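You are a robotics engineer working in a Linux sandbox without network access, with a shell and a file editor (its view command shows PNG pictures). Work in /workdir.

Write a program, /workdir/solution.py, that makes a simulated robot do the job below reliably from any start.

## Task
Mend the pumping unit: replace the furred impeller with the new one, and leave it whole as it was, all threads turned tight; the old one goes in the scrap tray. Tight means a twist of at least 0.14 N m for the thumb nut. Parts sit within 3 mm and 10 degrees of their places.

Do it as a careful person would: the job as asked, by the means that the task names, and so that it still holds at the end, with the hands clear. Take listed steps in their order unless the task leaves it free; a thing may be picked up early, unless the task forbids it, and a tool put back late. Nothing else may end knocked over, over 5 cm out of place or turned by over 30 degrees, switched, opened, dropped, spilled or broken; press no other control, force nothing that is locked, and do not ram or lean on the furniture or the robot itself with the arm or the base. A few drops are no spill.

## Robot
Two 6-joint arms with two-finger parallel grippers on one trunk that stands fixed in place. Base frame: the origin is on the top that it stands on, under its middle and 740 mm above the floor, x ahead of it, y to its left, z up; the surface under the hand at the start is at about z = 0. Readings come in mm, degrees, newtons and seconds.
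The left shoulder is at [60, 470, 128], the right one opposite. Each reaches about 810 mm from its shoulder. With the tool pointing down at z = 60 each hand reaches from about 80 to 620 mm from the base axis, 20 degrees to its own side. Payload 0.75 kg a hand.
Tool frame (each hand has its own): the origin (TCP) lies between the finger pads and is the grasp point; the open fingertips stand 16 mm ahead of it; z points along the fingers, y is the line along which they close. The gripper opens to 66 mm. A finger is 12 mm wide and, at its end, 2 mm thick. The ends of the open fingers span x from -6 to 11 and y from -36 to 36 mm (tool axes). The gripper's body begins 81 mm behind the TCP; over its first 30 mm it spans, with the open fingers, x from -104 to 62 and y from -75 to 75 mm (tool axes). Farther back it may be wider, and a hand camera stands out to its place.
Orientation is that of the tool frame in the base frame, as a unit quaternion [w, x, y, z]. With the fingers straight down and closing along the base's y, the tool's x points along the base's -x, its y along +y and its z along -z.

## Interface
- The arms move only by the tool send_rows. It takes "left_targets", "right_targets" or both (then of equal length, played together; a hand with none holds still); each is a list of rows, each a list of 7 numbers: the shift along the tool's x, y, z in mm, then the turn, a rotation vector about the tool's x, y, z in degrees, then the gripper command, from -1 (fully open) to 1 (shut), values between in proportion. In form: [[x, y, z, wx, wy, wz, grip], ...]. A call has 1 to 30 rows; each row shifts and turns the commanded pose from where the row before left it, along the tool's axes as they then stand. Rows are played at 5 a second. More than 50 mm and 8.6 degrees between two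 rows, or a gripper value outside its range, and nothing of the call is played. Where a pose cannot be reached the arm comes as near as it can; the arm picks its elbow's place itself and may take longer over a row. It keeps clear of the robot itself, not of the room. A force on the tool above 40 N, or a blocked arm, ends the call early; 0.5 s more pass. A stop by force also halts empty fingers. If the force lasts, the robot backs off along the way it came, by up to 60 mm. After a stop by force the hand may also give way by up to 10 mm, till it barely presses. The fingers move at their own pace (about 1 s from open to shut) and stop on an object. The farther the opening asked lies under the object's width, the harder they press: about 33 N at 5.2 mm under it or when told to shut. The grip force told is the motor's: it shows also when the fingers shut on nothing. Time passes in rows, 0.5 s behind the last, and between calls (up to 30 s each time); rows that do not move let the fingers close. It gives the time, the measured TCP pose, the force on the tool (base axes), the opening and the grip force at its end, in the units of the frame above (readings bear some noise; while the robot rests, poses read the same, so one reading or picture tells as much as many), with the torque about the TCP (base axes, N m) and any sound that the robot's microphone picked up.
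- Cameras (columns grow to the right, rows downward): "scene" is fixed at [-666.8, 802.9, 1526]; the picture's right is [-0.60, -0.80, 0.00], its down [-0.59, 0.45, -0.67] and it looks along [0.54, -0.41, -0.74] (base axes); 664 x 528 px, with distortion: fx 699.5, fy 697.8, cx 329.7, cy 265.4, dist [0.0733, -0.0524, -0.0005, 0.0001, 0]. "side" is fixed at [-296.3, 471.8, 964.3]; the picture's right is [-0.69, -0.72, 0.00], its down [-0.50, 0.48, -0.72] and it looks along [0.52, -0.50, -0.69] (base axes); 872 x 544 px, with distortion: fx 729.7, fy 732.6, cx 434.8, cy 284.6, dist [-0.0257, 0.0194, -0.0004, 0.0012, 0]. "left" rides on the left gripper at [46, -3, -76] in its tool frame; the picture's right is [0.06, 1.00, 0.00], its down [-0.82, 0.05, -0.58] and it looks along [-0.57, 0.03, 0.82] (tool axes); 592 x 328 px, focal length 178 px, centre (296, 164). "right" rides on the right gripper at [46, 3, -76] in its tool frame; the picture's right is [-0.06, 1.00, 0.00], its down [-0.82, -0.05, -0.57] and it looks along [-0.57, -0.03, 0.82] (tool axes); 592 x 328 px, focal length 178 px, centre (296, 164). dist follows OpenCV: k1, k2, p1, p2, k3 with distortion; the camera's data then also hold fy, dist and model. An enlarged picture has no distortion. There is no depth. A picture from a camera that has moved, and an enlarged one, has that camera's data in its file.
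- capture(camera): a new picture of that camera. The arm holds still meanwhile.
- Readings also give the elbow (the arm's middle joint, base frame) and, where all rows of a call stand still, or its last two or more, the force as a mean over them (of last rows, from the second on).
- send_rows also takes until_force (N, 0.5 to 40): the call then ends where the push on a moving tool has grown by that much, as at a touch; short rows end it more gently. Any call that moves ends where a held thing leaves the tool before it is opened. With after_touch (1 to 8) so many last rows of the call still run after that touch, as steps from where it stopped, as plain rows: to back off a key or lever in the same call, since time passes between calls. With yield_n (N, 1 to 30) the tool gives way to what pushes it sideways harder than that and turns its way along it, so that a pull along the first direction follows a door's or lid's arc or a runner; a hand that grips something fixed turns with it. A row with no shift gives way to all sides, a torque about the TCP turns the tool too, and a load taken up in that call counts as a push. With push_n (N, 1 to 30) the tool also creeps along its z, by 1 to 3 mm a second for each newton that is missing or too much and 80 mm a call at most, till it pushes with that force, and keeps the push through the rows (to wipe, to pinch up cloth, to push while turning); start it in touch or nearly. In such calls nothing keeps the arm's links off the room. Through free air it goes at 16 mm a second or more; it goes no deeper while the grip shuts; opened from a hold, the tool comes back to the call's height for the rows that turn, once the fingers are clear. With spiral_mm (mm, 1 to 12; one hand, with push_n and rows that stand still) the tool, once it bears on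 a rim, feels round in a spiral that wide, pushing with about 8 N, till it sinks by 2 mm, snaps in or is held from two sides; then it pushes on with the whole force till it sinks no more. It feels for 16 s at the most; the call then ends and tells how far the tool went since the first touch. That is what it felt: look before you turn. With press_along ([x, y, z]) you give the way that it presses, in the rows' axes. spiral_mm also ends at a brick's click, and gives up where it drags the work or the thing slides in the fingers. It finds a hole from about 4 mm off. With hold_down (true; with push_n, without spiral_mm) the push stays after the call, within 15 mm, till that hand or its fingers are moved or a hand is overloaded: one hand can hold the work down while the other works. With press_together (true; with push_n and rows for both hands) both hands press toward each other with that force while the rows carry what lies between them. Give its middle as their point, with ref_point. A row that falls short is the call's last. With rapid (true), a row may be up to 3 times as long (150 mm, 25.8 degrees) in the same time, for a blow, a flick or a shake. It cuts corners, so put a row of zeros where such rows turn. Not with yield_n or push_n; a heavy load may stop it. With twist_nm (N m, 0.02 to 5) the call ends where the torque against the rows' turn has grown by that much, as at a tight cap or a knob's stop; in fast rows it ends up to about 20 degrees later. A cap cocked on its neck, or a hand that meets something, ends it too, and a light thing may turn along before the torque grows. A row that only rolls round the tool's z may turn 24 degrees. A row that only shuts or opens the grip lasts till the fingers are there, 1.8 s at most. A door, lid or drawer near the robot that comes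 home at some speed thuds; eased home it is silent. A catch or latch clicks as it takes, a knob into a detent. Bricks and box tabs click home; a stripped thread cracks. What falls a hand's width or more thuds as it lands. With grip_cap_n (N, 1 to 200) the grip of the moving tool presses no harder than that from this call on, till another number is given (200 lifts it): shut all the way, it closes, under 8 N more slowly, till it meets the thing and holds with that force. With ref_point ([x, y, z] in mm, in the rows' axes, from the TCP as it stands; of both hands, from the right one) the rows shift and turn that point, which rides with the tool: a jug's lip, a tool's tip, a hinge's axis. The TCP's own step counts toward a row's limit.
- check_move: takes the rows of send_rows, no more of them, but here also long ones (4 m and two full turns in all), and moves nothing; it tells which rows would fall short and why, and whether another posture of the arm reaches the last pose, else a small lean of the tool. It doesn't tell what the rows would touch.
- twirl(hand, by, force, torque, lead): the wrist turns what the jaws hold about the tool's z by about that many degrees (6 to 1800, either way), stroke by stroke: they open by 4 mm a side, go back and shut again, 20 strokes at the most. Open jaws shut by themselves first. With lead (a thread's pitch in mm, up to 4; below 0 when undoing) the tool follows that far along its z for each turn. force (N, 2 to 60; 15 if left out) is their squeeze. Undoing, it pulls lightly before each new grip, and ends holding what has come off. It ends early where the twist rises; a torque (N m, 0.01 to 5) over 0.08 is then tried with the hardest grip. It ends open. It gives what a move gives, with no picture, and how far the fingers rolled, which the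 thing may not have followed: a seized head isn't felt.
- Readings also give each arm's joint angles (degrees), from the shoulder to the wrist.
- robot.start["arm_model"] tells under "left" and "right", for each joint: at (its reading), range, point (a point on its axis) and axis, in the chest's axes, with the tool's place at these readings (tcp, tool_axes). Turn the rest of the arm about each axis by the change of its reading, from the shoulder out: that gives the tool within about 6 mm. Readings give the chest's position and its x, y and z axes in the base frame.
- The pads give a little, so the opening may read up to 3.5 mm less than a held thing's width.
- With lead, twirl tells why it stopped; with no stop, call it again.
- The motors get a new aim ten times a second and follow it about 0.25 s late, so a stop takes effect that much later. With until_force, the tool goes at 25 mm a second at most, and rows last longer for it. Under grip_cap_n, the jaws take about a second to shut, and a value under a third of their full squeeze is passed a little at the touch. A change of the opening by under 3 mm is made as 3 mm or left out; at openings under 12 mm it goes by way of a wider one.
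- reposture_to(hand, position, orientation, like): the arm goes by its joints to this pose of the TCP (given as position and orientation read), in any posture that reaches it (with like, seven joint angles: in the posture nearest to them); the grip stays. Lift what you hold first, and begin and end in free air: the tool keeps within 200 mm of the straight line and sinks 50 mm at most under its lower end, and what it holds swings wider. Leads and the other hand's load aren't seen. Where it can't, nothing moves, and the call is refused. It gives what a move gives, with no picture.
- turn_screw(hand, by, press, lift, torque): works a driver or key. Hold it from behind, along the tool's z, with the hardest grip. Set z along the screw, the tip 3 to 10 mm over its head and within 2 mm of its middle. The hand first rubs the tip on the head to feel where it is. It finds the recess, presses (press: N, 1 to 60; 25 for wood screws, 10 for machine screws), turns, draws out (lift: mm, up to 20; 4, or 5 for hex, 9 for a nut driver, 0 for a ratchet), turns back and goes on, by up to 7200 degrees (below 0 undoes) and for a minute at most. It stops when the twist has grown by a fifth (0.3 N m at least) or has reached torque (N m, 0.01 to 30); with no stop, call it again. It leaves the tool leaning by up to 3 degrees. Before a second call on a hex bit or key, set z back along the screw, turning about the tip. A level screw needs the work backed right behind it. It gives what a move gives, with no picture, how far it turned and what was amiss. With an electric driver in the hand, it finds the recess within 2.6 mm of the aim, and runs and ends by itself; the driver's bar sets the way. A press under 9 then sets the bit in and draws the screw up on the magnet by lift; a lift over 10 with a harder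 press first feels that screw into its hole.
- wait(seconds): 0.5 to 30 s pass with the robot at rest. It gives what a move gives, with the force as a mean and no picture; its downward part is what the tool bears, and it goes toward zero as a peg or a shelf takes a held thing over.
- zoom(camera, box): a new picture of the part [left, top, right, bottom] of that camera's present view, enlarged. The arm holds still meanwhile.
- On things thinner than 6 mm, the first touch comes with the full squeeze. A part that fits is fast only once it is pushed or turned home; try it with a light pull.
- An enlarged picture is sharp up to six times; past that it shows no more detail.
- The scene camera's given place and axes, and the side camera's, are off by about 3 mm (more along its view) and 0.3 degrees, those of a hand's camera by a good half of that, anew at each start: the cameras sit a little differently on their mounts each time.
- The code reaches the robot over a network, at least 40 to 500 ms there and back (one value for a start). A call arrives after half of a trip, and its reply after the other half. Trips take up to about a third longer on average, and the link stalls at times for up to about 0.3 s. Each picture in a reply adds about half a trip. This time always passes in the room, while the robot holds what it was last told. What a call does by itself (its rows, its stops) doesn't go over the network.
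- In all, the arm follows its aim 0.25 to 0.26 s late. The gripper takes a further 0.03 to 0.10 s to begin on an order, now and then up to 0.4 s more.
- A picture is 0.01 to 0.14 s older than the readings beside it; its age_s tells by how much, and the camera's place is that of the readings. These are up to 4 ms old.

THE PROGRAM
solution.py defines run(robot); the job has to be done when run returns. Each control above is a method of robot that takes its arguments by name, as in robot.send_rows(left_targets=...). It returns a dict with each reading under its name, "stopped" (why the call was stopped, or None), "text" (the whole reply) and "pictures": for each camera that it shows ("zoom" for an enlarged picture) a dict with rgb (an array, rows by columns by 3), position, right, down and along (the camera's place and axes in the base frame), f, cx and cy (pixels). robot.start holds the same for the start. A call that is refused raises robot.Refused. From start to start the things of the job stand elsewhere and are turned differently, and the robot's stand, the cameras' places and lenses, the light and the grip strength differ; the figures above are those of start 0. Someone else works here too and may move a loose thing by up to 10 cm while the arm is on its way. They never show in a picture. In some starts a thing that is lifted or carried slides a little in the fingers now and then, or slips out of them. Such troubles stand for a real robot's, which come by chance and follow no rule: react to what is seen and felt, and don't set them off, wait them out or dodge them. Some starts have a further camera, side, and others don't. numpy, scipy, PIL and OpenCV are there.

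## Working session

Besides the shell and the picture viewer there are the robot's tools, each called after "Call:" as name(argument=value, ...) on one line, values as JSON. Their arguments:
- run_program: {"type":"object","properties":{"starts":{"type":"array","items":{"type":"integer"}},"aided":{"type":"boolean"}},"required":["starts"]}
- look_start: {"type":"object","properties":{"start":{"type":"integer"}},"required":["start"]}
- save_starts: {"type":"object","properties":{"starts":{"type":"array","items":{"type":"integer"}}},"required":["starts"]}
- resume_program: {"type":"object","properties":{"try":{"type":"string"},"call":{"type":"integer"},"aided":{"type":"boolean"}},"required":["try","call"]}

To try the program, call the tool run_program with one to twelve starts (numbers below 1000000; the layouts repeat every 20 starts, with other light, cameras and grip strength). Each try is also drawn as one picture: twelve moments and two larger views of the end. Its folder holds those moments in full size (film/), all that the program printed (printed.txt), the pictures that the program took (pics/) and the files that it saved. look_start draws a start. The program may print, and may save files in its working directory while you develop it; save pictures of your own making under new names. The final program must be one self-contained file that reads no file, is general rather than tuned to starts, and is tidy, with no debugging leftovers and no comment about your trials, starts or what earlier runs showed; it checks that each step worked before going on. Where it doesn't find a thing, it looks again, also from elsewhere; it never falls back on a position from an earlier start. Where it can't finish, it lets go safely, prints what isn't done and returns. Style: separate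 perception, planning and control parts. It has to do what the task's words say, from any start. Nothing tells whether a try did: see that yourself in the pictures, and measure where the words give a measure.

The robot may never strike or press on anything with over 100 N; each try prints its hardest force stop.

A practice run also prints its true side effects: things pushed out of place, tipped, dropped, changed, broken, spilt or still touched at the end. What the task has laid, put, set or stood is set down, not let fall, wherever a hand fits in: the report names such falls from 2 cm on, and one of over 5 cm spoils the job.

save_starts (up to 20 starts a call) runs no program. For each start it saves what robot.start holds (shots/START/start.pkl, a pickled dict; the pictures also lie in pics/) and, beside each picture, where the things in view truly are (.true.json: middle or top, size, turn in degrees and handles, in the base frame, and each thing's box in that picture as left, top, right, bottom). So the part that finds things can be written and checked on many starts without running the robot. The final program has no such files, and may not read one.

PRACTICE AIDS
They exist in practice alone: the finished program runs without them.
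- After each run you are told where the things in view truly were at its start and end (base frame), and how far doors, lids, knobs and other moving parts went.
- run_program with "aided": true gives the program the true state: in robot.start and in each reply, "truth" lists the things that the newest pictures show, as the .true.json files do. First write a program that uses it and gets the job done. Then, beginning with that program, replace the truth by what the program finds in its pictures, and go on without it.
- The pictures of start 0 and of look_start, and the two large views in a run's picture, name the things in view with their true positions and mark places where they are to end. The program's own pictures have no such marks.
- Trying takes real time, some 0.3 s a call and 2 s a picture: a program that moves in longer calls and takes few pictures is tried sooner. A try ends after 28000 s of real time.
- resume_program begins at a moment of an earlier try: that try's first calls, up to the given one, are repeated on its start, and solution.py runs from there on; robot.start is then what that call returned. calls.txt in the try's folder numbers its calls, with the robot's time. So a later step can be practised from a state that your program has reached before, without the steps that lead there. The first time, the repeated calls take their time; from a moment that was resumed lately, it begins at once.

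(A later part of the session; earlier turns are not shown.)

View /workdir/pics/m.png

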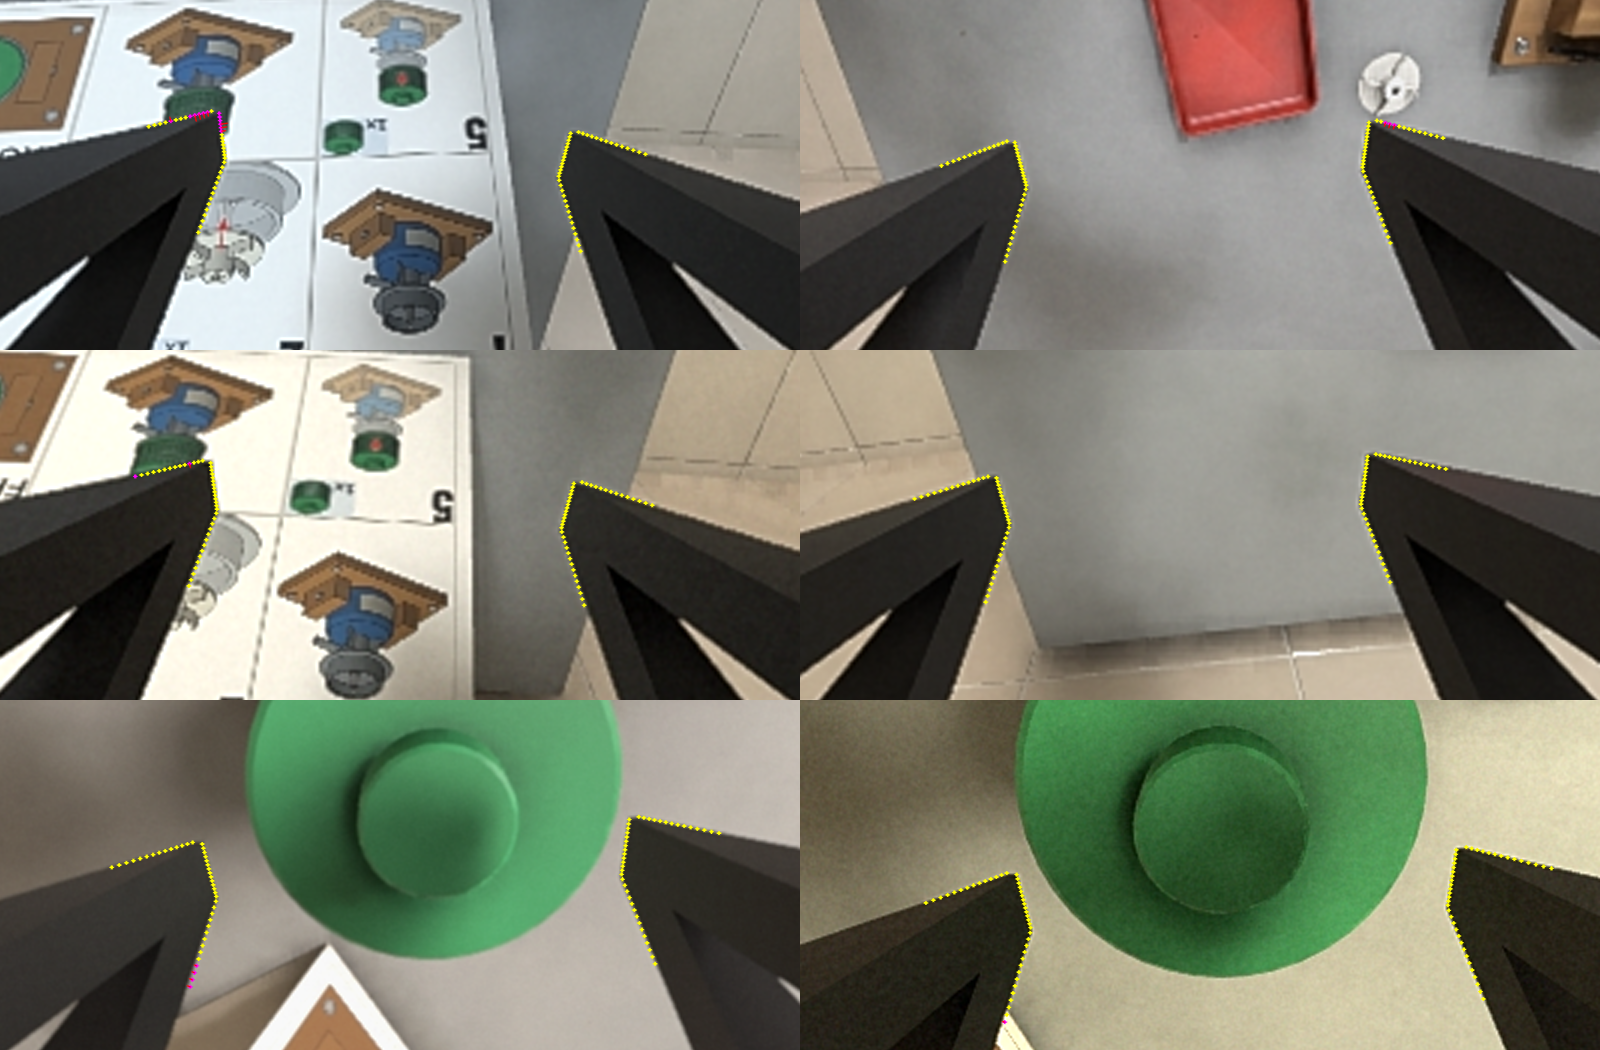

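```bash
cd /workdir && ls -la . src dev runs && cat src/a_geometry.py
```

```text
.:
total 44
drwxr-xr-x  8 agent agent 4096 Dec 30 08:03 .
drwxr-xr-x 22 root  root  4096 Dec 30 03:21 ..
drwxr-xr-x  2 agent agent 4096 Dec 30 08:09 dev
drwxr-xr-x  2 agent agent 4096 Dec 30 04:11 pics
drwxr-xr-x 45 agent agent 4096 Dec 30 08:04 runs
drwxr-xr-x 22 agent agent 4096 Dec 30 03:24 shots
-rw-r--r--  1 agent agent 9251 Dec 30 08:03 solution.py
drwxr-xr-x  2 agent agent 4096 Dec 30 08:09 src
drwxr-xr-x  3 agent agent 4096 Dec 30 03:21 start0

dev:
total 152
drwxr-xr-x 2 agent agent 4096 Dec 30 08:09 .
drwxr-xr-x 8 agent agent 4096 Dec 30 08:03 ..
-rw-r--r-- 1 agent agent 3013 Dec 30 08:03 arm0.py
-rw-r--r-- 1 agent agent 9053 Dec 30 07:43 base.py
-rw-r--r-- 1 agent agent  781 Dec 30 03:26 e1.py
-rw-r--r-- 1 agent agent  820 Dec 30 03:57 e10.py
-rw-r--r-- 1 agent agent  865 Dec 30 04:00 e11.py
-rw-r--r-- 1 agent agent 1064 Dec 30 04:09 e12.py
-rw-r--r-- 1 agent agent  881 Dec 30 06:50 e13.py
-rw-r--r-- 1 agent agent  485 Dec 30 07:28 e14.py
-rw-r--r-- 1 agent agent  261 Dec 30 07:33 e15.py
-rw-r--r-- 1 agent agent  736 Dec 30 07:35 e16.py
-rw-r--r-- 1 agent agent 1020 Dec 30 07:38 e17.py
-rw-r--r-- 1 agent agent  951 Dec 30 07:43 e18.py
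-rw-r--r-- 1 agent agent  420 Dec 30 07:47 e19.py
-rw-r--r-- 1 agent agent  261 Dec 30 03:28 e2.py
-rw-r--r-- 1 agent agent 1605 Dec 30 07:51 e20.py
-rw-r--r-- 1 agent agent  766 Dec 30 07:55 e21.py
-rw-r--r-- 1 agent agent  480 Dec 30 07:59 e22.py
-rw-r--r-- 1 agent agent 1486 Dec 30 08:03 e23.py
-rw-r--r-- 1 agent agent  826 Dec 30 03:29 e3.py
-rw-r--r-- 1 agent agent  908 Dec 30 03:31 e4.py
-rw-r--r-- 1 agent agent  518 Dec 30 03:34 e5.py
-rw-r--r-- 1 agent agent  212 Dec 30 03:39 e6.py
-rw-r--r-- 1 agent agent  758 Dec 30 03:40 e7.py
-rw-r--r-- 1 agent agent  658 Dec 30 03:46 e8.py
-rw-r--r-- 1 agent agent  440 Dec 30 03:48 e9.py
-rw-r--r-- 1 agent agent 1810 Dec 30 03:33 kin0.py
-rw-r--r-- 1 agent agent 1096 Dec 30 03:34 kin1.py
-rw-r--r-- 1 agent agent 1404 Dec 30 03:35 kin2.py
-rw-r--r-- 1 agent agent 2044 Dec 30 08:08 lib.py
-rw-r--r-- 1 agent agent  605 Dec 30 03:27 mont.py
-rw-r--r-- 1 agent agent 1023 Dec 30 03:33 plot.py
-rw-r--r-- 1 agent agent 1225 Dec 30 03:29 pnp0.py
-rw-r--r-- 1 agent agent 1110 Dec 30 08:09 t_fing.py
-rw-r--r-- 1 agent agent 1279 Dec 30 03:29 tri.py

runs:
total 180
drwxr-xr-x 45 agent agent 4096 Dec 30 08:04 .
drwxr-xr-x  8 agent agent 4096 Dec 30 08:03 ..
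drwxr-xr-x  4 agent agent 4096 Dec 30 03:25 002_start9
drwxr-xr-x  4 agent agent 4096 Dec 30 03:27 003_start9
drwxr-xr-x  4 agent agent 4096 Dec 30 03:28 004_start0
drwxr-xr-x  4 agent agent 4096 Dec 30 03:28 004_start1
drwxr-xr-x  4 agent agent 4096 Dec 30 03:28 004_start11
drwxr-xr-x  4 agent agent 4096 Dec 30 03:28 004_start2
drwxr-xr-x  4 agent agent 4096 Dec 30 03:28 004_start6
drwxr-xr-x  4 agent agent 4096 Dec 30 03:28 004_start9
drwxr-xr-x  4 agent agent 4096 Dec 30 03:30 005_start9
drwxr-xr-x  4 agent agent 4096 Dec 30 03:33 006_start0
drwxr-xr-x  4 agent agent 4096 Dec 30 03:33 006_start13
drwxr-xr-x  4 agent agent 4096 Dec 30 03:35 007_start0
drwxr-xr-x  4 agent agent 4096 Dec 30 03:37 008_start9
drwxr-xr-x  4 agent agent 4096 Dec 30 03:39 009_start9
drwxr-xr-x  4 agent agent 4096 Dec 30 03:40 010_start9
drwxr-xr-x  4 agent agent 4096 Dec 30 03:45 011_start9
drwxr-xr-x  4 agent agent 4096 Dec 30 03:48 012_start9
drwxr-xr-x  4 agent agent 4096 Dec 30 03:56 013_start9
drwxr-xr-x  4 agent agent 4096 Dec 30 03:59 014_start9
drwxr-xr-x  4 agent agent 4096 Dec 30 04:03 015_start9
drwxr-xr-x  4 agent agent 4096 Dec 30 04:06 016_start9
drwxr-xr-x  4 agent agent 4096 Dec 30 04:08 017_start9
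drwxr-xr-x  4 agent agent 4096 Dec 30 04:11 018_start9
drwxr-xr-x  4 agent agent 4096 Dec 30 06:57 019_start9
drwxr-xr-x  4 agent agent 4096 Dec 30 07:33 020_start9
drwxr-xr-x  4 agent agent 4096 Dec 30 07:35 021_start9
drwxr-xr-x  4 agent agent 4096 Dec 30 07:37 022_start9
drwxr-xr-x  4 agent agent 4096 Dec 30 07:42 023_start9
drwxr-xr-x  4 agent agent 4096 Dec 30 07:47 024_start9
drwxr-xr-x  3 agent agent 4096 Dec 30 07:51 025_start9
drwxr-xr-x  4 agent agent 4096 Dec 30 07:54 026_start9
drwxr-xr-x  3 agent agent 4096 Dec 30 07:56 027_start9
drwxr-xr-x  4 agent agent 4096 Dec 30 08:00 028_start13
drwxr-xr-x  4 agent agent 4096 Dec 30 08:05 029_start20
drwxr-xr-x  4 agent agent 4096 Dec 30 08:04 029_start21
drwxr-xr-x  4 agent agent 4096 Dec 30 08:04 029_start22
drwxr-xr-x  4 agent agent 4096 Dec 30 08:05 029_start25
drwxr-xr-x  4 agent agent 4096 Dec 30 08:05 029_start26
drwxr-xr-x  4 agent agent 4096 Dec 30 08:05 029_start28
drwxr-xr-x  4 agent agent 4096 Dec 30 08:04 029_start32
drwxr-xr-x  4 agent agent 4096 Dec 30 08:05 029_start33
drwxr-xr-x  4 agent agent 4096 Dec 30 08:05 029_start35
drwxr-xr-x  4 agent agent 4096 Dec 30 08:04 029_start37

src:
total 32
drwxr-xr-x 2 agent agent  4096 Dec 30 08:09 .
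drwxr-xr-x 8 agent agent  4096 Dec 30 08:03 ..
-rw-r--r-- 1 agent agent  4752 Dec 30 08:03 a_geometry.py
-rw-r--r-- 1 agent agent 10121 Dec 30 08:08 b_edges.py
-rw-r--r-- 1 agent agent   934 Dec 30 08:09 c_models.py
import cv2
import numpy as np
from scipy import ndimage
from scipy.optimize import least_squares
from scipy.spatial.transform import Rotation

# ----------------------------------------------------------------------------
# Geometry (mm, degrees, newtons; a pose is a 4 x 4 matrix)
# ----------------------------------------------------------------------------

UP = np.array([0.0, 0.0, 1.0])


def rotation(vector):
    return cv2.Rodrigues(np.radians(np.asarray(vector, float)))[0]


def rotation_vector(matrix):
    return Rotation.from_matrix(matrix[:3, :3]).as_rotvec(degrees=True)


def make_pose(position=(0, 0, 0), matrix=None):
    pose = np.eye(4)
    pose[:3, 3] = position
    if matrix is not None:
        pose[:3, :3] = matrix
    return pose


def upright(position, yaw=0.0):
    return make_pose(position, rotation(UP * yaw))


def pointing_down(position, yaw=0.0):
    return make_pose(position, rotation(UP * yaw) @ np.diag([-1.0, 1.0, -1.0]))


def shifted(pose, shift):
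    return make_pose(pose[:3, 3] + shift, pose[:3, :3])


def turned(pose, vector):
    """The pose turned about its own origin by a rotation vector in base axes."""
    return make_pose(pose[:3, 3], rotation(vector) @ pose[:3, :3])


def inverse(pose):
    return make_pose(-pose[:3, :3].T @ pose[:3, 3], pose[:3, :3].T)


def transform(pose, points):
    return np.asarray(points, float) @ pose[:3, :3].T + pose[:3, 3]


def difference(goal, pose):
    """Shift and turn, in base axes, that take pose to goal."""
    return np.r_[goal[:3, 3] - pose[:3, 3], rotation_vector(goal[:3, :3] @ pose[:3, :3].T)]


def yaw_of(pose):
    """Yaw of an upright part or of a tool that points down."""
    return np.degrees(np.arctan2(-pose[0, 1], pose[1, 1]))


def tilt_of(pose):
    return np.degrees(np.arccos(min(1.0, abs(pose[2, 2]))))


def wrap(angle, period=360.0):
    return (angle + period / 2) % period - period / 2


def heading(angle):
    return np.array([np.cos(np.radians(angle)), np.sin(np.radians(angle)), 0.0])


class Kinematics:
    """One arm: waist, shoulder, elbow, forearm roll, wrist pitch, wrist roll."""

    JOINTS = [0, 1, 3, 4, 5, 6]

    def __init__(self, model, chest):
        self.zero = np.array(model["at"], float)[self.JOINTS]
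        self.range = np.array(model["range"], float)[self.JOINTS]
        self.points = transform(chest, model["point"])[self.JOINTS]
        axes = np.array(model["axis"], float)[self.JOINTS] @ chest[:3, :3].T
        self.axes = axes / np.linalg.norm(axes, axis=1)[:, None]
        tool_axes = Rotation.from_matrix(np.array(model["tool_axes"]).T).as_matrix()
        self.tool = chest @ make_pose(model["tcp"], tool_axes)
        self.shoulder, elbow, wrist = self.points[[1, 2, 4]]
        self.hand_length = np.linalg.norm(self.tool[:3, 3] - wrist)
        self.stretch = np.linalg.norm(elbow - self.shoulder) + np.linalg.norm(wrist - elbow)

    def chain(self, joints):
        """The tool's pose, and a point on each joint's axis and its direction."""
        link, points, axes = np.eye(4), [], []
        for point, axis, angle in zip(self.points, self.axes, joints - self.zero):
            points.append(transform(link, point))
            axes.append(link[:3, :3] @ axis)
            turn = rotation(axis * angle)
            link = link @ make_pose(point - turn @ point, turn)
        return link @ self.tool, np.array(points), np.array(axes)

    def forward(self, joints):
        return self.chain(joints)[0]

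    def jacobian(self, joints):
        """Tool shift (mm) and turn (degrees) for each degree of each joint."""
        pose, points, axes = self.chain(joints)
        return np.vstack([np.radians(np.cross(axes, pose[:3, 3] - points).T), axes.T])

    def solve(self, pose, seed):
        joints = np.array(seed, float)
        for _ in range(40):
            error = difference(pose, self.forward(joints))
            if np.abs(error).max() < 1e-3:
                break
            step = np.linalg.lstsq(self.jacobian(joints), error, rcond=1e-6)[0]
            joints += step / max(1.0, np.abs(step[:5]).max() / 20)
        return joints

    def spare_reach(self, pose):
        wrist = pose[:3, 3] - pose[:3, 2] * self.hand_length
        return self.stretch - np.linalg.norm(wrist - self.shoulder)

    def within_reach(self, pose, spare=7.0):
        """The pose, with the tool leaning outward if it is too far away otherwise."""
        outward = (pose[:3, 3] - self.shoulder) * [1, 1, 0]
        axis = np.cross(outward, UP) / np.linalg.norm(outward)
        for _ in range(90):
            missing = spare - self.spare_reach(pose)
            if missing < 0.05:
                break
            pose = turned(pose, axis * min(1.0, missing / 3.5))
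        return pose
```

```bash
cd /workdir && cat src/b_edges.py src/c_models.py dev/lib.py dev/arm0.py solution.py | head -700
```

```text
# ----------------------------------------------------------------------------
# Perception: pictures, and models fitted to the edges in them
# ----------------------------------------------------------------------------

LIGHT, WARM, GREEN = np.eye(3)


class View:
    """A picture, white-balanced on the grey table, with the pose of its camera."""

    def __init__(self, picture, pose=None):
        axes = np.array([picture["right"], picture["down"], picture["along"]]).T
        self.pose = make_pose(picture["position"], axes) if pose is None else pose
        self.focal = np.array([picture["f"], picture.get("fy", picture["f"])], float)
        self.centre = np.array([picture["cx"], picture["cy"]], float) - 0.5
        self.lens = picture.get("dist")
        self.raw = picture["rgb"]
        self.size = np.array(self.raw.shape[1::-1])
        self.blocked = np.zeros(self.raw.shape[:2], np.uint8)
        rgb = cv2.GaussianBlur(self.raw.astype(np.float32), (0, 0), 0.7) + 2
        red, green, blue = cv2.split(rgb / self.grey_of(rgb))
        self.layers = cv2.merge([(red + green + blue) / 3, red - blue, green - (red + blue) / 2])

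    @staticmethod
    def grey_of(rgb):
        pixels = rgb[::3, ::3].reshape(-1, 3)
        level = pixels.mean(1)
        tint = np.log(pixels / level[:, None])
        grey = np.zeros(3)
        for spread in (0.3, 0.2, 0.1):
            near = np.abs(tint - grey).max(1) < spread
            if near.sum() < 50:
                break
            near &= level >= np.percentile(level[near], 90) * 0.55
            grey = np.median(tint[near], axis=0)
        return np.exp(grey).astype(np.float32)

    @property
    def eye(self):
        return self.pose[:3, 3]

    def project(self, points):
        local = (np.asarray(points, float) - self.eye) @ self.pose[:3, :3]
        flat = local[..., :2] / np.maximum(local[..., 2:], 1e-3)
        if self.lens is not None:
            k1, k2, p1, p2, k3 = self.lens
            x, y = np.moveaxis(np.clip(flat, -1.2, 1.2), -1, 0)
            r2 = x * x + y * y
            gain = 1 + k1 * r2 + k2 * r2**2 + k3 * r2**3
            flat = np.stack([x * gain + 2 * p1 * x * y + p2 * (r2 + 2 * x * x),
                             y * gain + p1 * (r2 + 2 * y * y) + 2 * p2 * x * y], -1)
        return flat * self.focal + self.centre

    def sample(self, pixels):
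        """The layers at a 2-D array of pixels; NaN where the picture doesn't show them."""
        grid = np.clip(pixels, -9, 9999).astype(np.float32)
        values = cv2.remap(self.layers, grid, None, cv2.INTER_LINEAR, borderMode=cv2.BORDER_REPLICATE)
        blocked = cv2.remap(self.blocked, grid, None, cv2.INTER_NEAREST, borderValue=1)
        values[blocked > 0] = np.nan
        return values

    def block(self, points, margin=0.0):
        """Marks the convex hull of these points as hidden."""
        hull = cv2.convexHull(np.clip(self.project(points), -9999, 9999).astype(np.int32))
        cv2.fillConvexPoly(self.blocked, hull, 1)
        cv2.polylines(self.blocked, [hull], True, 1, max(1, int(2 * margin * self.focal[0])))


class Edges:
    """Points on a model's edges. Seen from above, the inner side is left of `along`.

    `layer` names what is higher on the inner side; with `either`, it may also be lower.
    """

    def __init__(self, points, along, layer, either=False):
        self.points = np.asarray(points, float)
        self.along = np.broadcast_to(along, self.points.shape)
        self.layer = np.broadcast_to(layer, self.points.shape)
        self.either = np.broadcast_to(either, len(self.points))

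    def __len__(self):
        return len(self.points)

    def __getitem__(self, keep):
        return Edges(self.points[keep], self.along[keep], self.layer[keep], self.either[keep])

    def __add__(self, other):
        fields = ("points", "along", "layer", "either")
        return Edges(*(np.concatenate([getattr(self, f), getattr(other, f)]) for f in fields))

    def behind(self, eye, *discs):
        """Without the points that these discs (radius, height) about the z axis hide."""
        keep = np.ones(len(self), bool)
        for radius, height in discs:
            share = (height - eye[2]) / (self.points[:, 2] - eye[2])
            crossing = eye[:2] + (self.points[:, :2] - eye[:2]) * share[:, None]
            keep &= (share >= 1) | (np.linalg.norm(crossing, axis=1) > radius)
        return self[keep]

    def through(self, eye, radius, height):
        """Only the points that are seen through this round opening."""
        share = (height - eye[2]) / (self.points[:, 2] - eye[2])
        crossing = eye[:2] + (self.points[:, :2] - eye[:2]) * share[:, None]
        return self[np.linalg.norm(crossing, axis=1) < radius]


def circle(radius, height, layer, count=48, centre=(0, 0), either=False):
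    angles = np.arange(count) * 2 * np.pi / count
    cos, sin, zero = np.cos(angles), np.sin(angles), np.zeros(count)
    points = np.c_[centre[0] + radius * cos, centre[1] + radius * sin, zero + height]
    return Edges(points, np.c_[-sin, cos, zero], layer, either)


def line(start, end, layer, count=12, either=False):
    start, end = np.array(start, float), np.array(end, float)
    points = start + (end - start) * ((np.arange(count) + 0.5) / count)[:, None]
    return Edges(points, (end - start) / np.linalg.norm(end - start), layer, either)


def facing(edges, eye):
    """For the points of an upright wall: by what sine it faces the eye."""
    sight = eye - edges.points
    return np.sum(np.cross(edges.along, UP) * sight, 1) / np.linalg.norm(sight, axis=1)


def cylinder(radius, bottom, top, eye, layer, count=48, either=False):
    """The outline of an upright cylinder: its foot where its wall is seen, else its top."""
    edges = circle(radius, top, layer, count, either=either)
    edges.points[facing(edges, eye) > 0, 2] = bottom
    return edges


def rectangle(half_x, half_y, height, layer, inset, spacing):
    corners = np.array([[1, -1], [1, 1], [-1, 1], [-1, -1]]) * [half_x, half_y]
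    sides = []
    for start, end in zip(corners, np.roll(corners, -1, 0)):
        length = np.linalg.norm(end - start)
        cut = (end - start) / length * inset
        sides.append(line([*(start + cut), height], [*(end - cut), height], layer, int(length / spacing)))
    return sum(sides[1:], sides[0])


def match_edges(view, pose, edges, reach):
    """Seeks each edge within `reach` mm of where the pose puts it.

    Returns the places found, the edges' normals in the picture, and their contrast.
    """
    points = transform(pose, edges.points)
    pixels = view.project(points)
    along = view.project(points + edges.along @ pose[:3, :3].T * 0.1) - pixels
    normals = np.c_[-along[:, 1], along[:, 0]] / (np.linalg.norm(along, axis=1)[:, None] + 1e-9)
    spans = np.maximum(2.0, reach * view.focal[0] / np.linalg.norm(points - view.eye, axis=1))
    widest = int(np.ceil(spans.max()))
    steps = np.arange(-widest - 3, widest + 4)
    values = view.sample(pixels[:, None] + normals[:, None] * steps[:, None])
    profile = np.einsum("nsk,nk->ns", values, edges.layer)
    light = values[..., 0]
    slope = (profile[:, :-4] + profile[:, 1:-3] - profile[:, 3:-1] - profile[:, 4:])
    slope /= light[:, :-4] + light[:, 4:] + 20
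    slope = np.nan_to_num(np.where(edges.either[:, None], np.abs(slope), slope), nan=np.inf)
    before, here, after = slope[:, :-2], slope[:, 1:-1], slope[:, 2:]
    offsets = steps[3:-3]
    peak = np.isfinite(here) & (here >= before) & (here > after) & (np.abs(offsets) <= spans[:, None])
    score = np.where(peak, np.sqrt(np.clip(here, 0, 1)), 0) * np.exp(-((offsets / spans[:, None]) ** 2))
    pick = np.arange(len(edges)), score.argmax(1)
    found = score[pick] > 0
    before, here, after = (np.where(found, side[pick], fill) for side, fill in ((before, 0), (here, 1), (after, 0)))
    offset = offsets[pick[1]] + 0.5 * (before - after) / (before - 2 * here + after)
    shown = np.isfinite(light[:, widest + 3])
    contrast = np.where(shown, np.where(found, here, 0), np.nan)
    return pixels + normals * offset[:, None], normals, contrast


class Fit:
    """A model's pose as fitted; `share` is the part of its edges in view that were found."""

    def __init__(self, pose, share, count):
        self.pose, self.share, self.count = pose, share, count


def fit_model(view, model, guess, slack, reaches, faint=0.03):
    """Fits a model (a function of the eye's place in its frame that gives its edges).

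    `slack` tells how far the guess may be off along and about the model's axes.
    """
    moved, slack = np.zeros(6), np.asarray(slack, float)

    def pose_at(change):
        return guess @ make_pose(change[:3], rotation(change[3:]))

    for reach in reaches:
        edges = model(transform(inverse(pose_at(moved)), view.eye))
        if len(edges) < 8:
            return Fit(guess, 0.0, 0)
        places, normals, contrast = match_edges(view, pose_at(moved), edges, reach)
        shown = np.isfinite(contrast).sum()
        found = np.nan_to_num(contrast) > faint
        if found.sum() < 8:
            return Fit(guess, 0.0, 0)
        points, places, normals = edges.points[found], places[found], normals[found]
        trust = np.minimum(1.0, contrast[found] / (4 * faint))
        per_mm = view.focal[0] / np.linalg.norm(transform(guess, points) - view.eye, axis=1)
        scatter = np.maximum(0.5, 0.2 * reach * per_mm)

        def misses(change):
            return np.sum((view.project(transform(pose_at(change), points)) - places) * normals, 1) / scatter

        for _ in range(5):
            miss = misses(moved)
            slopes = np.array([misses(moved + step) - miss for step in np.eye(6) * 0.01]).T / 0.01
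            weights = trust / (1 + miss**2) ** 2
            curvature = slopes.T @ (slopes * weights[:, None]) + np.diag(slack**-2)
            moved = moved - np.linalg.solve(curvature, slopes.T @ (weights * miss) + moved / slack**2)
    count = int((np.abs(misses(moved) * scatter) < np.maximum(1.2, 0.3 * per_mm)).sum())
    return Fit(pose_at(moved), count / shown, count)


# ----------------------------------------------------------------------------
# Perception: the shapes of the fingers and of the pump's parts
# ----------------------------------------------------------------------------

def finger_corners(opening, side):
    """A finger's outline as its camera sees it, from the far edge round to the near one."""
    far, near, outer = np.array([[1.35, 0, 16], [11.2, 0, 16], [11.3, 1, 16]])
    corners = np.array([far + [-17.6, 4.4, -40], far, near, outer, outer + [10, 8, -40]])
    return (corners + [0, opening / 2, 0]) * [1, side, 1]


def finger_edges(opening):
    edges = []
    for side in (1, -1):
        far_root, far, near, outer, root = finger_corners(opening, side)
        spans = [(far + (far_root - far) * 0.4, far), (far, near), (outer, outer + (root - outer) * 0.5)]
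        edges += [line(*span[::-side], -LIGHT, 14) for span in spans]
    return sum(edges[1:], edges[0])
import sys,pickle,glob,json
sys.path.insert(0,'/workdir/dev')
for _f in sorted(glob.glob('/workdir/src/*.py')): exec(compile(open(_f).read(),_f,'exec'))
from PIL import Image
np.set_printoptions(precision=2,suppress=True,linewidth=170)
def load(f): return pickle.load(open(f,'rb'))
def campose(p): return make_pose(p['position'],Rotation.from_matrix(np.array([p['right'],p['down'],p['along']]).T).as_matrix())
def toolpose(r,h): return make_pose(r[h+'_position'],Rotation.from_quat(np.roll(r[h+'_orientation'],-1)).as_matrix())
def sheet(ims,cols,width=1900,out='/workdir/pics/m.png'):
    ims=list(ims); h=max(i.shape[0] for i in ims); w=max(i.shape[1] for i in ims)
    ims=[np.pad(i,((0,h-i.shape[0]),(0,w-i.shape[1]),(0,0))) for i in ims]
    while len(ims)%cols: ims.append(np.zeros_like(ims[0]))
    W=np.vstack([np.hstack(ims[i:i+cols]) for i in range(0,len(ims),cols)])
    im=Image.fromarray(W)
    if W.shape[1]>width: im=im.resize((width,int(W.shape[0]*width/W.shape[1])),Image.LANCZOS)
    im.save(out)
def overlay(view,pose,model,reach=1.,scale=2,gain=None,match=True):
    im=view.raw.astype(np.float32); g=gain or 170/np.percentile(im,80)
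    im=np.clip(im*g,0,255).astype(np.uint8); im[view.blocked>0]=(im[view.blocked>0]*.6+[0,0,60]).astype(np.uint8)
    im=cv2.resize(im,None,fx=scale,fy=scale,interpolation=cv2.INTER_CUBIC)
    e=model(transform(inverse(pose),view.eye)); px=view.project(transform(pose,e.points))
    pl,n,c=match_edges(view,pose,e,reach)
    f=lambda p:tuple(int(x) for x in np.clip(((p+.5)*scale-.5)*16,-1e6,1e6))
    for p,q,cc in zip(px,pl,c):
        ok=np.isfinite(cc) and cc>.03
        cv2.circle(im,f(p),24,(255,255,0) if ok and np.linalg.norm(p-q)<1.2 else (255,0,255),-1,cv2.LINE_AA,4)
        if ok and match and np.linalg.norm(p-q)>=1.2: cv2.line(im,f(p),f(q),(255,0,0),1,cv2.LINE_AA,4)
    return im
def mount(h):
    s=1 if h=='left' else -1
    return make_pose([46.5,-2.75*s,-75.45],Rotation.from_matrix([[0.06*s,-0.8168,-0.5738],[0.9982,0.0491*s,0.0343*s],[0,-0.5748,0.8183]]).as_matrix())
class Arm:
    SLACK = np.array([0.1, 0.75, 0.36, 0.1, 0.12, 0.1])
    GIVE = np.array([0, 0.58, 0.32, 0, 0.54, 0])
    TORQUE_BIAS = np.array([0, -0.35, -0.15, 0, 0, 0])

    def __init__(self, robot, side, start):
        self.robot, self.side = robot, side
        chest = make_pose(start["chest position"], Rotation.from_matrix(np.array(start["chest axes"]).T).as_matrix())
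        self.kin = Kinematics(start["arm_model"][side], chest)
        self.grip = -1.0
        self.read(start)
        self.aim = self.joints.copy()
    def read(self, reply):
        get = lambda name: np.array(reply[f"{self.side}_{name}"], float)
        self.reply = reply
        read = make_pose(get("position"), Rotation.from_quat(np.roll(get("orientation"), -1)).as_matrix())
        self.readpose = read
        self.joints = self.kin.solve(read, get("joint angles")[Kinematics.JOINTS])
        self.force = get("mean force" if f"{self.side}_mean force" in reply else "contact_force")
        self.torque = get("ft_torque")
        self.opening = float(get("opening"))
    def joint_torques(self):
        J = self.kin.jacobian(self.joints)
        moment = self.torque - np.cross(self.readpose[:3, 2] * 0.2, self.force)
        return -(np.degrees(J[:3].T @ self.force) / 1000 + J[3:].T @ moment) - self.TORQUE_BIAS
    def play(self, path, hold=4, **options):
        rows = []; last = self.kin.forward(self.aim)
        for joints in path:
            pose = self.kin.forward(joints); step = inverse(last) @ pose
            rows.append([*step[:3, 3].tolist(), *rotation_vector(step).tolist(), self.grip]); last = pose
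        rows += [[0, 0, 0, 0, 0, 0, self.grip]] * hold
        n = -(-len(rows) // 30); 
        for part in np.array_split(np.array(rows), n):
            self.read(self.robot.send_rows(**{f"{self.side}_targets": part.tolist()}, **options))
        if len(path): self.aim = np.array(path[-1])
    def sync(self):
        lead = np.where(self.GIVE > 0, self.GIVE * self.joint_torques(), np.clip(self.aim - self.joints, -self.SLACK, self.SLACK))
        self.aim = self.joints + lead
    def go(self, goal, step=30):
        start = self.kin.forward(self.joints); goal = self.kin.within_reach(goal)
        end = self.kin.solve(goal, self.joints); end[5] = wrap(end[5])
        d = goal[:3, 3] - start[:3, 3]; tilt = np.degrees(np.cross(start[:3, 2], goal[:3, 2]))
        n = int(max(2, np.ceil(max(np.linalg.norm(d) / step, (np.abs(end - self.joints)[[0, 5]].sum() + np.linalg.norm(tilt)) / 6.5))))
        lead = self.aim - self.joints; q = self.joints; path = []
        for s in np.arange(1, n + 1) / n:
            q1 = self.kin.solve(self.kin.within_reach(turned(shifted(start, d * s), tilt * s)), q) if s < 1 else end.copy()
            q1[5] = self.joints[5] + (end[5] - self.joints[5]) * s
            lead = np.clip(lead + (q1 - q) * 4, -self.SLACK, self.SLACK); q = q1; path.append(q + lead)
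        self.play(path); self.sync()
        return difference(self.kin.forward(self.joints), goal)
import cv2
import numpy as np
from scipy import ndimage
from scipy.optimize import least_squares
from scipy.spatial.transform import Rotation

# ----------------------------------------------------------------------------
# Geometry (mm, degrees, newtons; a pose is a 4 x 4 matrix)
# ----------------------------------------------------------------------------

UP = np.array([0.0, 0.0, 1.0])


def rotation(vector):
    return cv2.Rodrigues(np.radians(np.asarray(vector, float)))[0]


def rotation_vector(matrix):
    return Rotation.from_matrix(matrix[:3, :3]).as_rotvec(degrees=True)


def make_pose(position=(0, 0, 0), matrix=None):
    pose = np.eye(4)
    pose[:3, 3] = position
    if matrix is not None:
        pose[:3, :3] = matrix
    return pose


def upright(position, yaw=0.0):
    return make_pose(position, rotation(UP * yaw))


def pointing_down(position, yaw=0.0):
    return make_pose(position, rotation(UP * yaw) @ np.diag([-1.0, 1.0, -1.0]))


def shifted(pose, shift):
    return make_pose(pose[:3, 3] + shift, pose[:3, :3])


def turned(pose, vector):
    """The pose turned about its own origin by a rotation vector in base axes."""
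    return make_pose(pose[:3, 3], rotation(vector) @ pose[:3, :3])


def inverse(pose):
    return make_pose(-pose[:3, :3].T @ pose[:3, 3], pose[:3, :3].T)


def transform(pose, points):
    return np.asarray(points, float) @ pose[:3, :3].T + pose[:3, 3]


def difference(goal, pose):
    """Shift and turn, in base axes, that take pose to goal."""
    return np.r_[goal[:3, 3] - pose[:3, 3], rotation_vector(goal[:3, :3] @ pose[:3, :3].T)]


def yaw_of(pose):
    """Yaw of an upright part or of a tool that points down."""
    return np.degrees(np.arctan2(-pose[0, 1], pose[1, 1]))


def tilt_of(pose):
    return np.degrees(np.arccos(min(1.0, abs(pose[2, 2]))))


def wrap(angle, period=360.0):
    return (angle + period / 2) % period - period / 2


def heading(angle):
    return np.array([np.cos(np.radians(angle)), np.sin(np.radians(angle)), 0.0])


class Kinematics:
    """One arm: waist, shoulder, elbow, forearm roll, wrist pitch, wrist roll."""

    JOINTS = [0, 1, 3, 4, 5, 6]

    def __init__(self, model, chest):
        self.zero = np.array(model["at"], float)[self.JOINTS]
        self.range = np.array(model["range"], float)[self.JOINTS]
        self.points = transform(chest, model["point"])[self.JOINTS]
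        axes = np.array(model["axis"], float)[self.JOINTS] @ chest[:3, :3].T
        self.axes = axes / np.linalg.norm(axes, axis=1)[:, None]
        tool_axes = Rotation.from_matrix(np.array(model["tool_axes"]).T).as_matrix()
        self.tool = chest @ make_pose(model["tcp"], tool_axes)
        self.shoulder, elbow, wrist = self.points[[1, 2, 4]]
        self.hand_length = np.linalg.norm(self.tool[:3, 3] - wrist)
        self.stretch = np.linalg.norm(elbow - self.shoulder) + np.linalg.norm(wrist - elbow)

    def chain(self, joints):
        """The tool's pose, and a point on each joint's axis and its direction."""
        link, points, axes = np.eye(4), [], []
        for point, axis, angle in zip(self.points, self.axes, joints - self.zero):
            points.append(transform(link, point))
            axes.append(link[:3, :3] @ axis)
            turn = rotation(axis * angle)
            link = link @ make_pose(point - turn @ point, turn)
        return link @ self.tool, np.array(points), np.array(axes)

    def forward(self, joints):
        return self.chain(joints)[0]

    def jacobian(self, joints):
        """Tool shift (mm) and turn (degrees) for each degree of each joint."""
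        pose, points, axes = self.chain(joints)
        return np.vstack([np.radians(np.cross(axes, pose[:3, 3] - points).T), axes.T])

    def solve(self, pose, seed):
        joints = np.array(seed, float)
        for _ in range(40):
            error = difference(pose, self.forward(joints))
            if np.abs(error).max() < 1e-3:
                break
            step = np.linalg.lstsq(self.jacobian(joints), error, rcond=1e-6)[0]
            joints += step / max(1.0, np.abs(step[:5]).max() / 20)
        return joints

    def spare_reach(self, pose):
        wrist = pose[:3, 3] - pose[:3, 2] * self.hand_length
        return self.stretch - np.linalg.norm(wrist - self.shoulder)

    def within_reach(self, pose, spare=7.0):
        """The pose, with the tool leaning outward if it is too far away otherwise."""
        outward = (pose[:3, 3] - self.shoulder) * [1, 1, 0]
        axis = np.cross(outward, UP) / np.linalg.norm(outward)
        for _ in range(90):
            missing = spare - self.spare_reach(pose)
            if missing < 0.05:
                break
            pose = turned(pose, axis * min(1.0, missing / 3.5))
        return pose
class Arm:
    SLACK = np.array([0.1, 0.75, 0.36, 0.1, 0.12, 0.1])
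    GIVE = np.array([0, 0.58, 0.32, 0, 0.54, 0])
    TORQUE_BIAS = np.array([0, -0.35, -0.15, 0, 0, 0])

    def __init__(self, robot, side, start):
        self.robot, self.side = robot, side
        chest = make_pose(start["chest position"], Rotation.from_matrix(np.array(start["chest axes"]).T).as_matrix())
        self.kin = Kinematics(start["arm_model"][side], chest)
        self.grip = -1.0
        self.read(start)
        self.aim = self.joints.copy()
    def read(self, reply):
        get = lambda name: np.array(reply[f"{self.side}_{name}"], float)
        self.reply = reply
        read = make_pose(get("position"), Rotation.from_quat(np.roll(get("orientation"), -1)).as_matrix())
        self.readpose = read
        self.joints = self.kin.solve(read, get("joint angles")[Kinematics.JOINTS])
        self.force = get("mean force" if f"{self.side}_mean force" in reply else "contact_force")
        self.torque = get("ft_torque")
        self.opening = float(get("opening"))
    def joint_torques(self):
        J = self.kin.jacobian(self.joints)
        moment = self.torque - np.cross(self.readpose[:3, 2] * 0.2, self.force)
        return -(np.degrees(J[:3].T @ self.force) / 1000 + J[3:].T @ moment) - self.TORQUE_BIAS
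    def play(self, path, hold=4, **options):
        rows = []; last = self.kin.forward(self.aim)
        for joints in path:
            pose = self.kin.forward(joints); step = inverse(last) @ pose
            rows.append([*step[:3, 3].tolist(), *rotation_vector(step).tolist(), self.grip]); last = pose
        rows += [[0, 0, 0, 0, 0, 0, self.grip]] * hold
        n = -(-len(rows) // 30); 
        for part in np.array_split(np.array(rows), n):
            self.read(self.robot.send_rows(**{f"{self.side}_targets": part.tolist()}, **options))
        if len(path): self.aim = np.array(path[-1])
    def sync(self):
        lead = np.where(self.GIVE > 0, self.GIVE * self.joint_torques(), np.clip(self.aim - self.joints, -self.SLACK, self.SLACK))
        self.aim = self.joints + lead
    def go(self, goal, step=30):
        start = self.kin.forward(self.joints); goal = self.kin.within_reach(goal)
        end = self.kin.solve(goal, self.joints); end[5] = wrap(end[5])
        d = goal[:3, 3] - start[:3, 3]; tilt = np.degrees(np.cross(start[:3, 2], goal[:3, 2]))
        n = int(max(2, np.ceil(max(np.linalg.norm(d) / step, (np.abs(end - self.joints)[[0, 5]].sum() + np.linalg.norm(tilt)) / 6.5))))
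        lead = self.aim - self.joints; q = self.joints; path = []
        for s in np.arange(1, n + 1) / n:
            q1 = self.kin.solve(self.kin.within_reach(turned(shifted(start, d * s), tilt * s)), q) if s < 1 else end.copy()
            q1[5] = self.joints[5] + (end[5] - self.joints[5]) * s
            lead = np.clip(lead + (q1 - q) * 4, -self.SLACK, self.SLACK); q = q1; path.append(q + lead)
        self.play(path); self.sync()
        return difference(self.kin.forward(self.joints), goal)
import pickle
np.set_printoptions(precision=1,suppress=True)
def run(robot):
    st=robot.start
    P=np.array([t for t in st['truth'] if t['name']=='strainer'][0]['centre'])*[1,1,0]
    side='left' if P[1]>10 else 'right'; s=1 if side=='left' else -1
    o=Arm(robot,'left' if s<0 else 'right',st); o.go(pointing_down([270,-s*440,330]))
    a=Arm(robot,side,st); log=[]; cam0=st['pictures'][side]
    sh=a.kin.shoulder*[1,1,0]; u=(P-sh)/np.linalg.norm(P-sh); v=np.cross(UP,u); y0=np.degrees(np.arctan2(u[1],u[0]))
    views=[(-40,0,290,0),(0,0,250,0),(0,0,250,90),(0,0,250,150),(0,0,250,-90),(0,0,250,-150),(0,0,235,0),(0,0,255,0),(-100,0,270,0),(-140,0,330,0),(-80,70,260,-30),(-80,-70,260,30),(-170,0,240,0),(0,0,250,0)]
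    for r,t,z,y in views:
        e=a.go(pointing_down(P+u*r+v*t+UP*z,y0+y)); print(e)
        C=a.readpose@make_pose([46,-3*s,-76],np.array([[.06*s,1,0],[-.82,.05*s,-.58],[-.57,.03*s,.82]]).T)
        pts=np.array([[x,y,20] for x in(-65,65) for y in (-95,95)]+[[x,y,190] for x in(-43,43) for y in (-43,43)])+P
        d=transform(inverse(C),pts); px=d[:,:2]/d[:,2:]*178+[296,164]
        box=np.clip(np.r_[px.min(0)-16,px.max(0)+16],0,[592,328,592,328])
        rr=robot.zoom(camera=side,box=[int(b) for b in box])
        log.append(dict(pic=rr['pictures']['zoom'],pose=a.readpose,joints=a.joints,tau=a.joint_torques(),opening=a.opening,truth=rr['truth']))
    pickle.dump(dict(log=log,side=side,P=P,start={k:v for k,v in st.items()}),open('survey.pkl','wb'))
```

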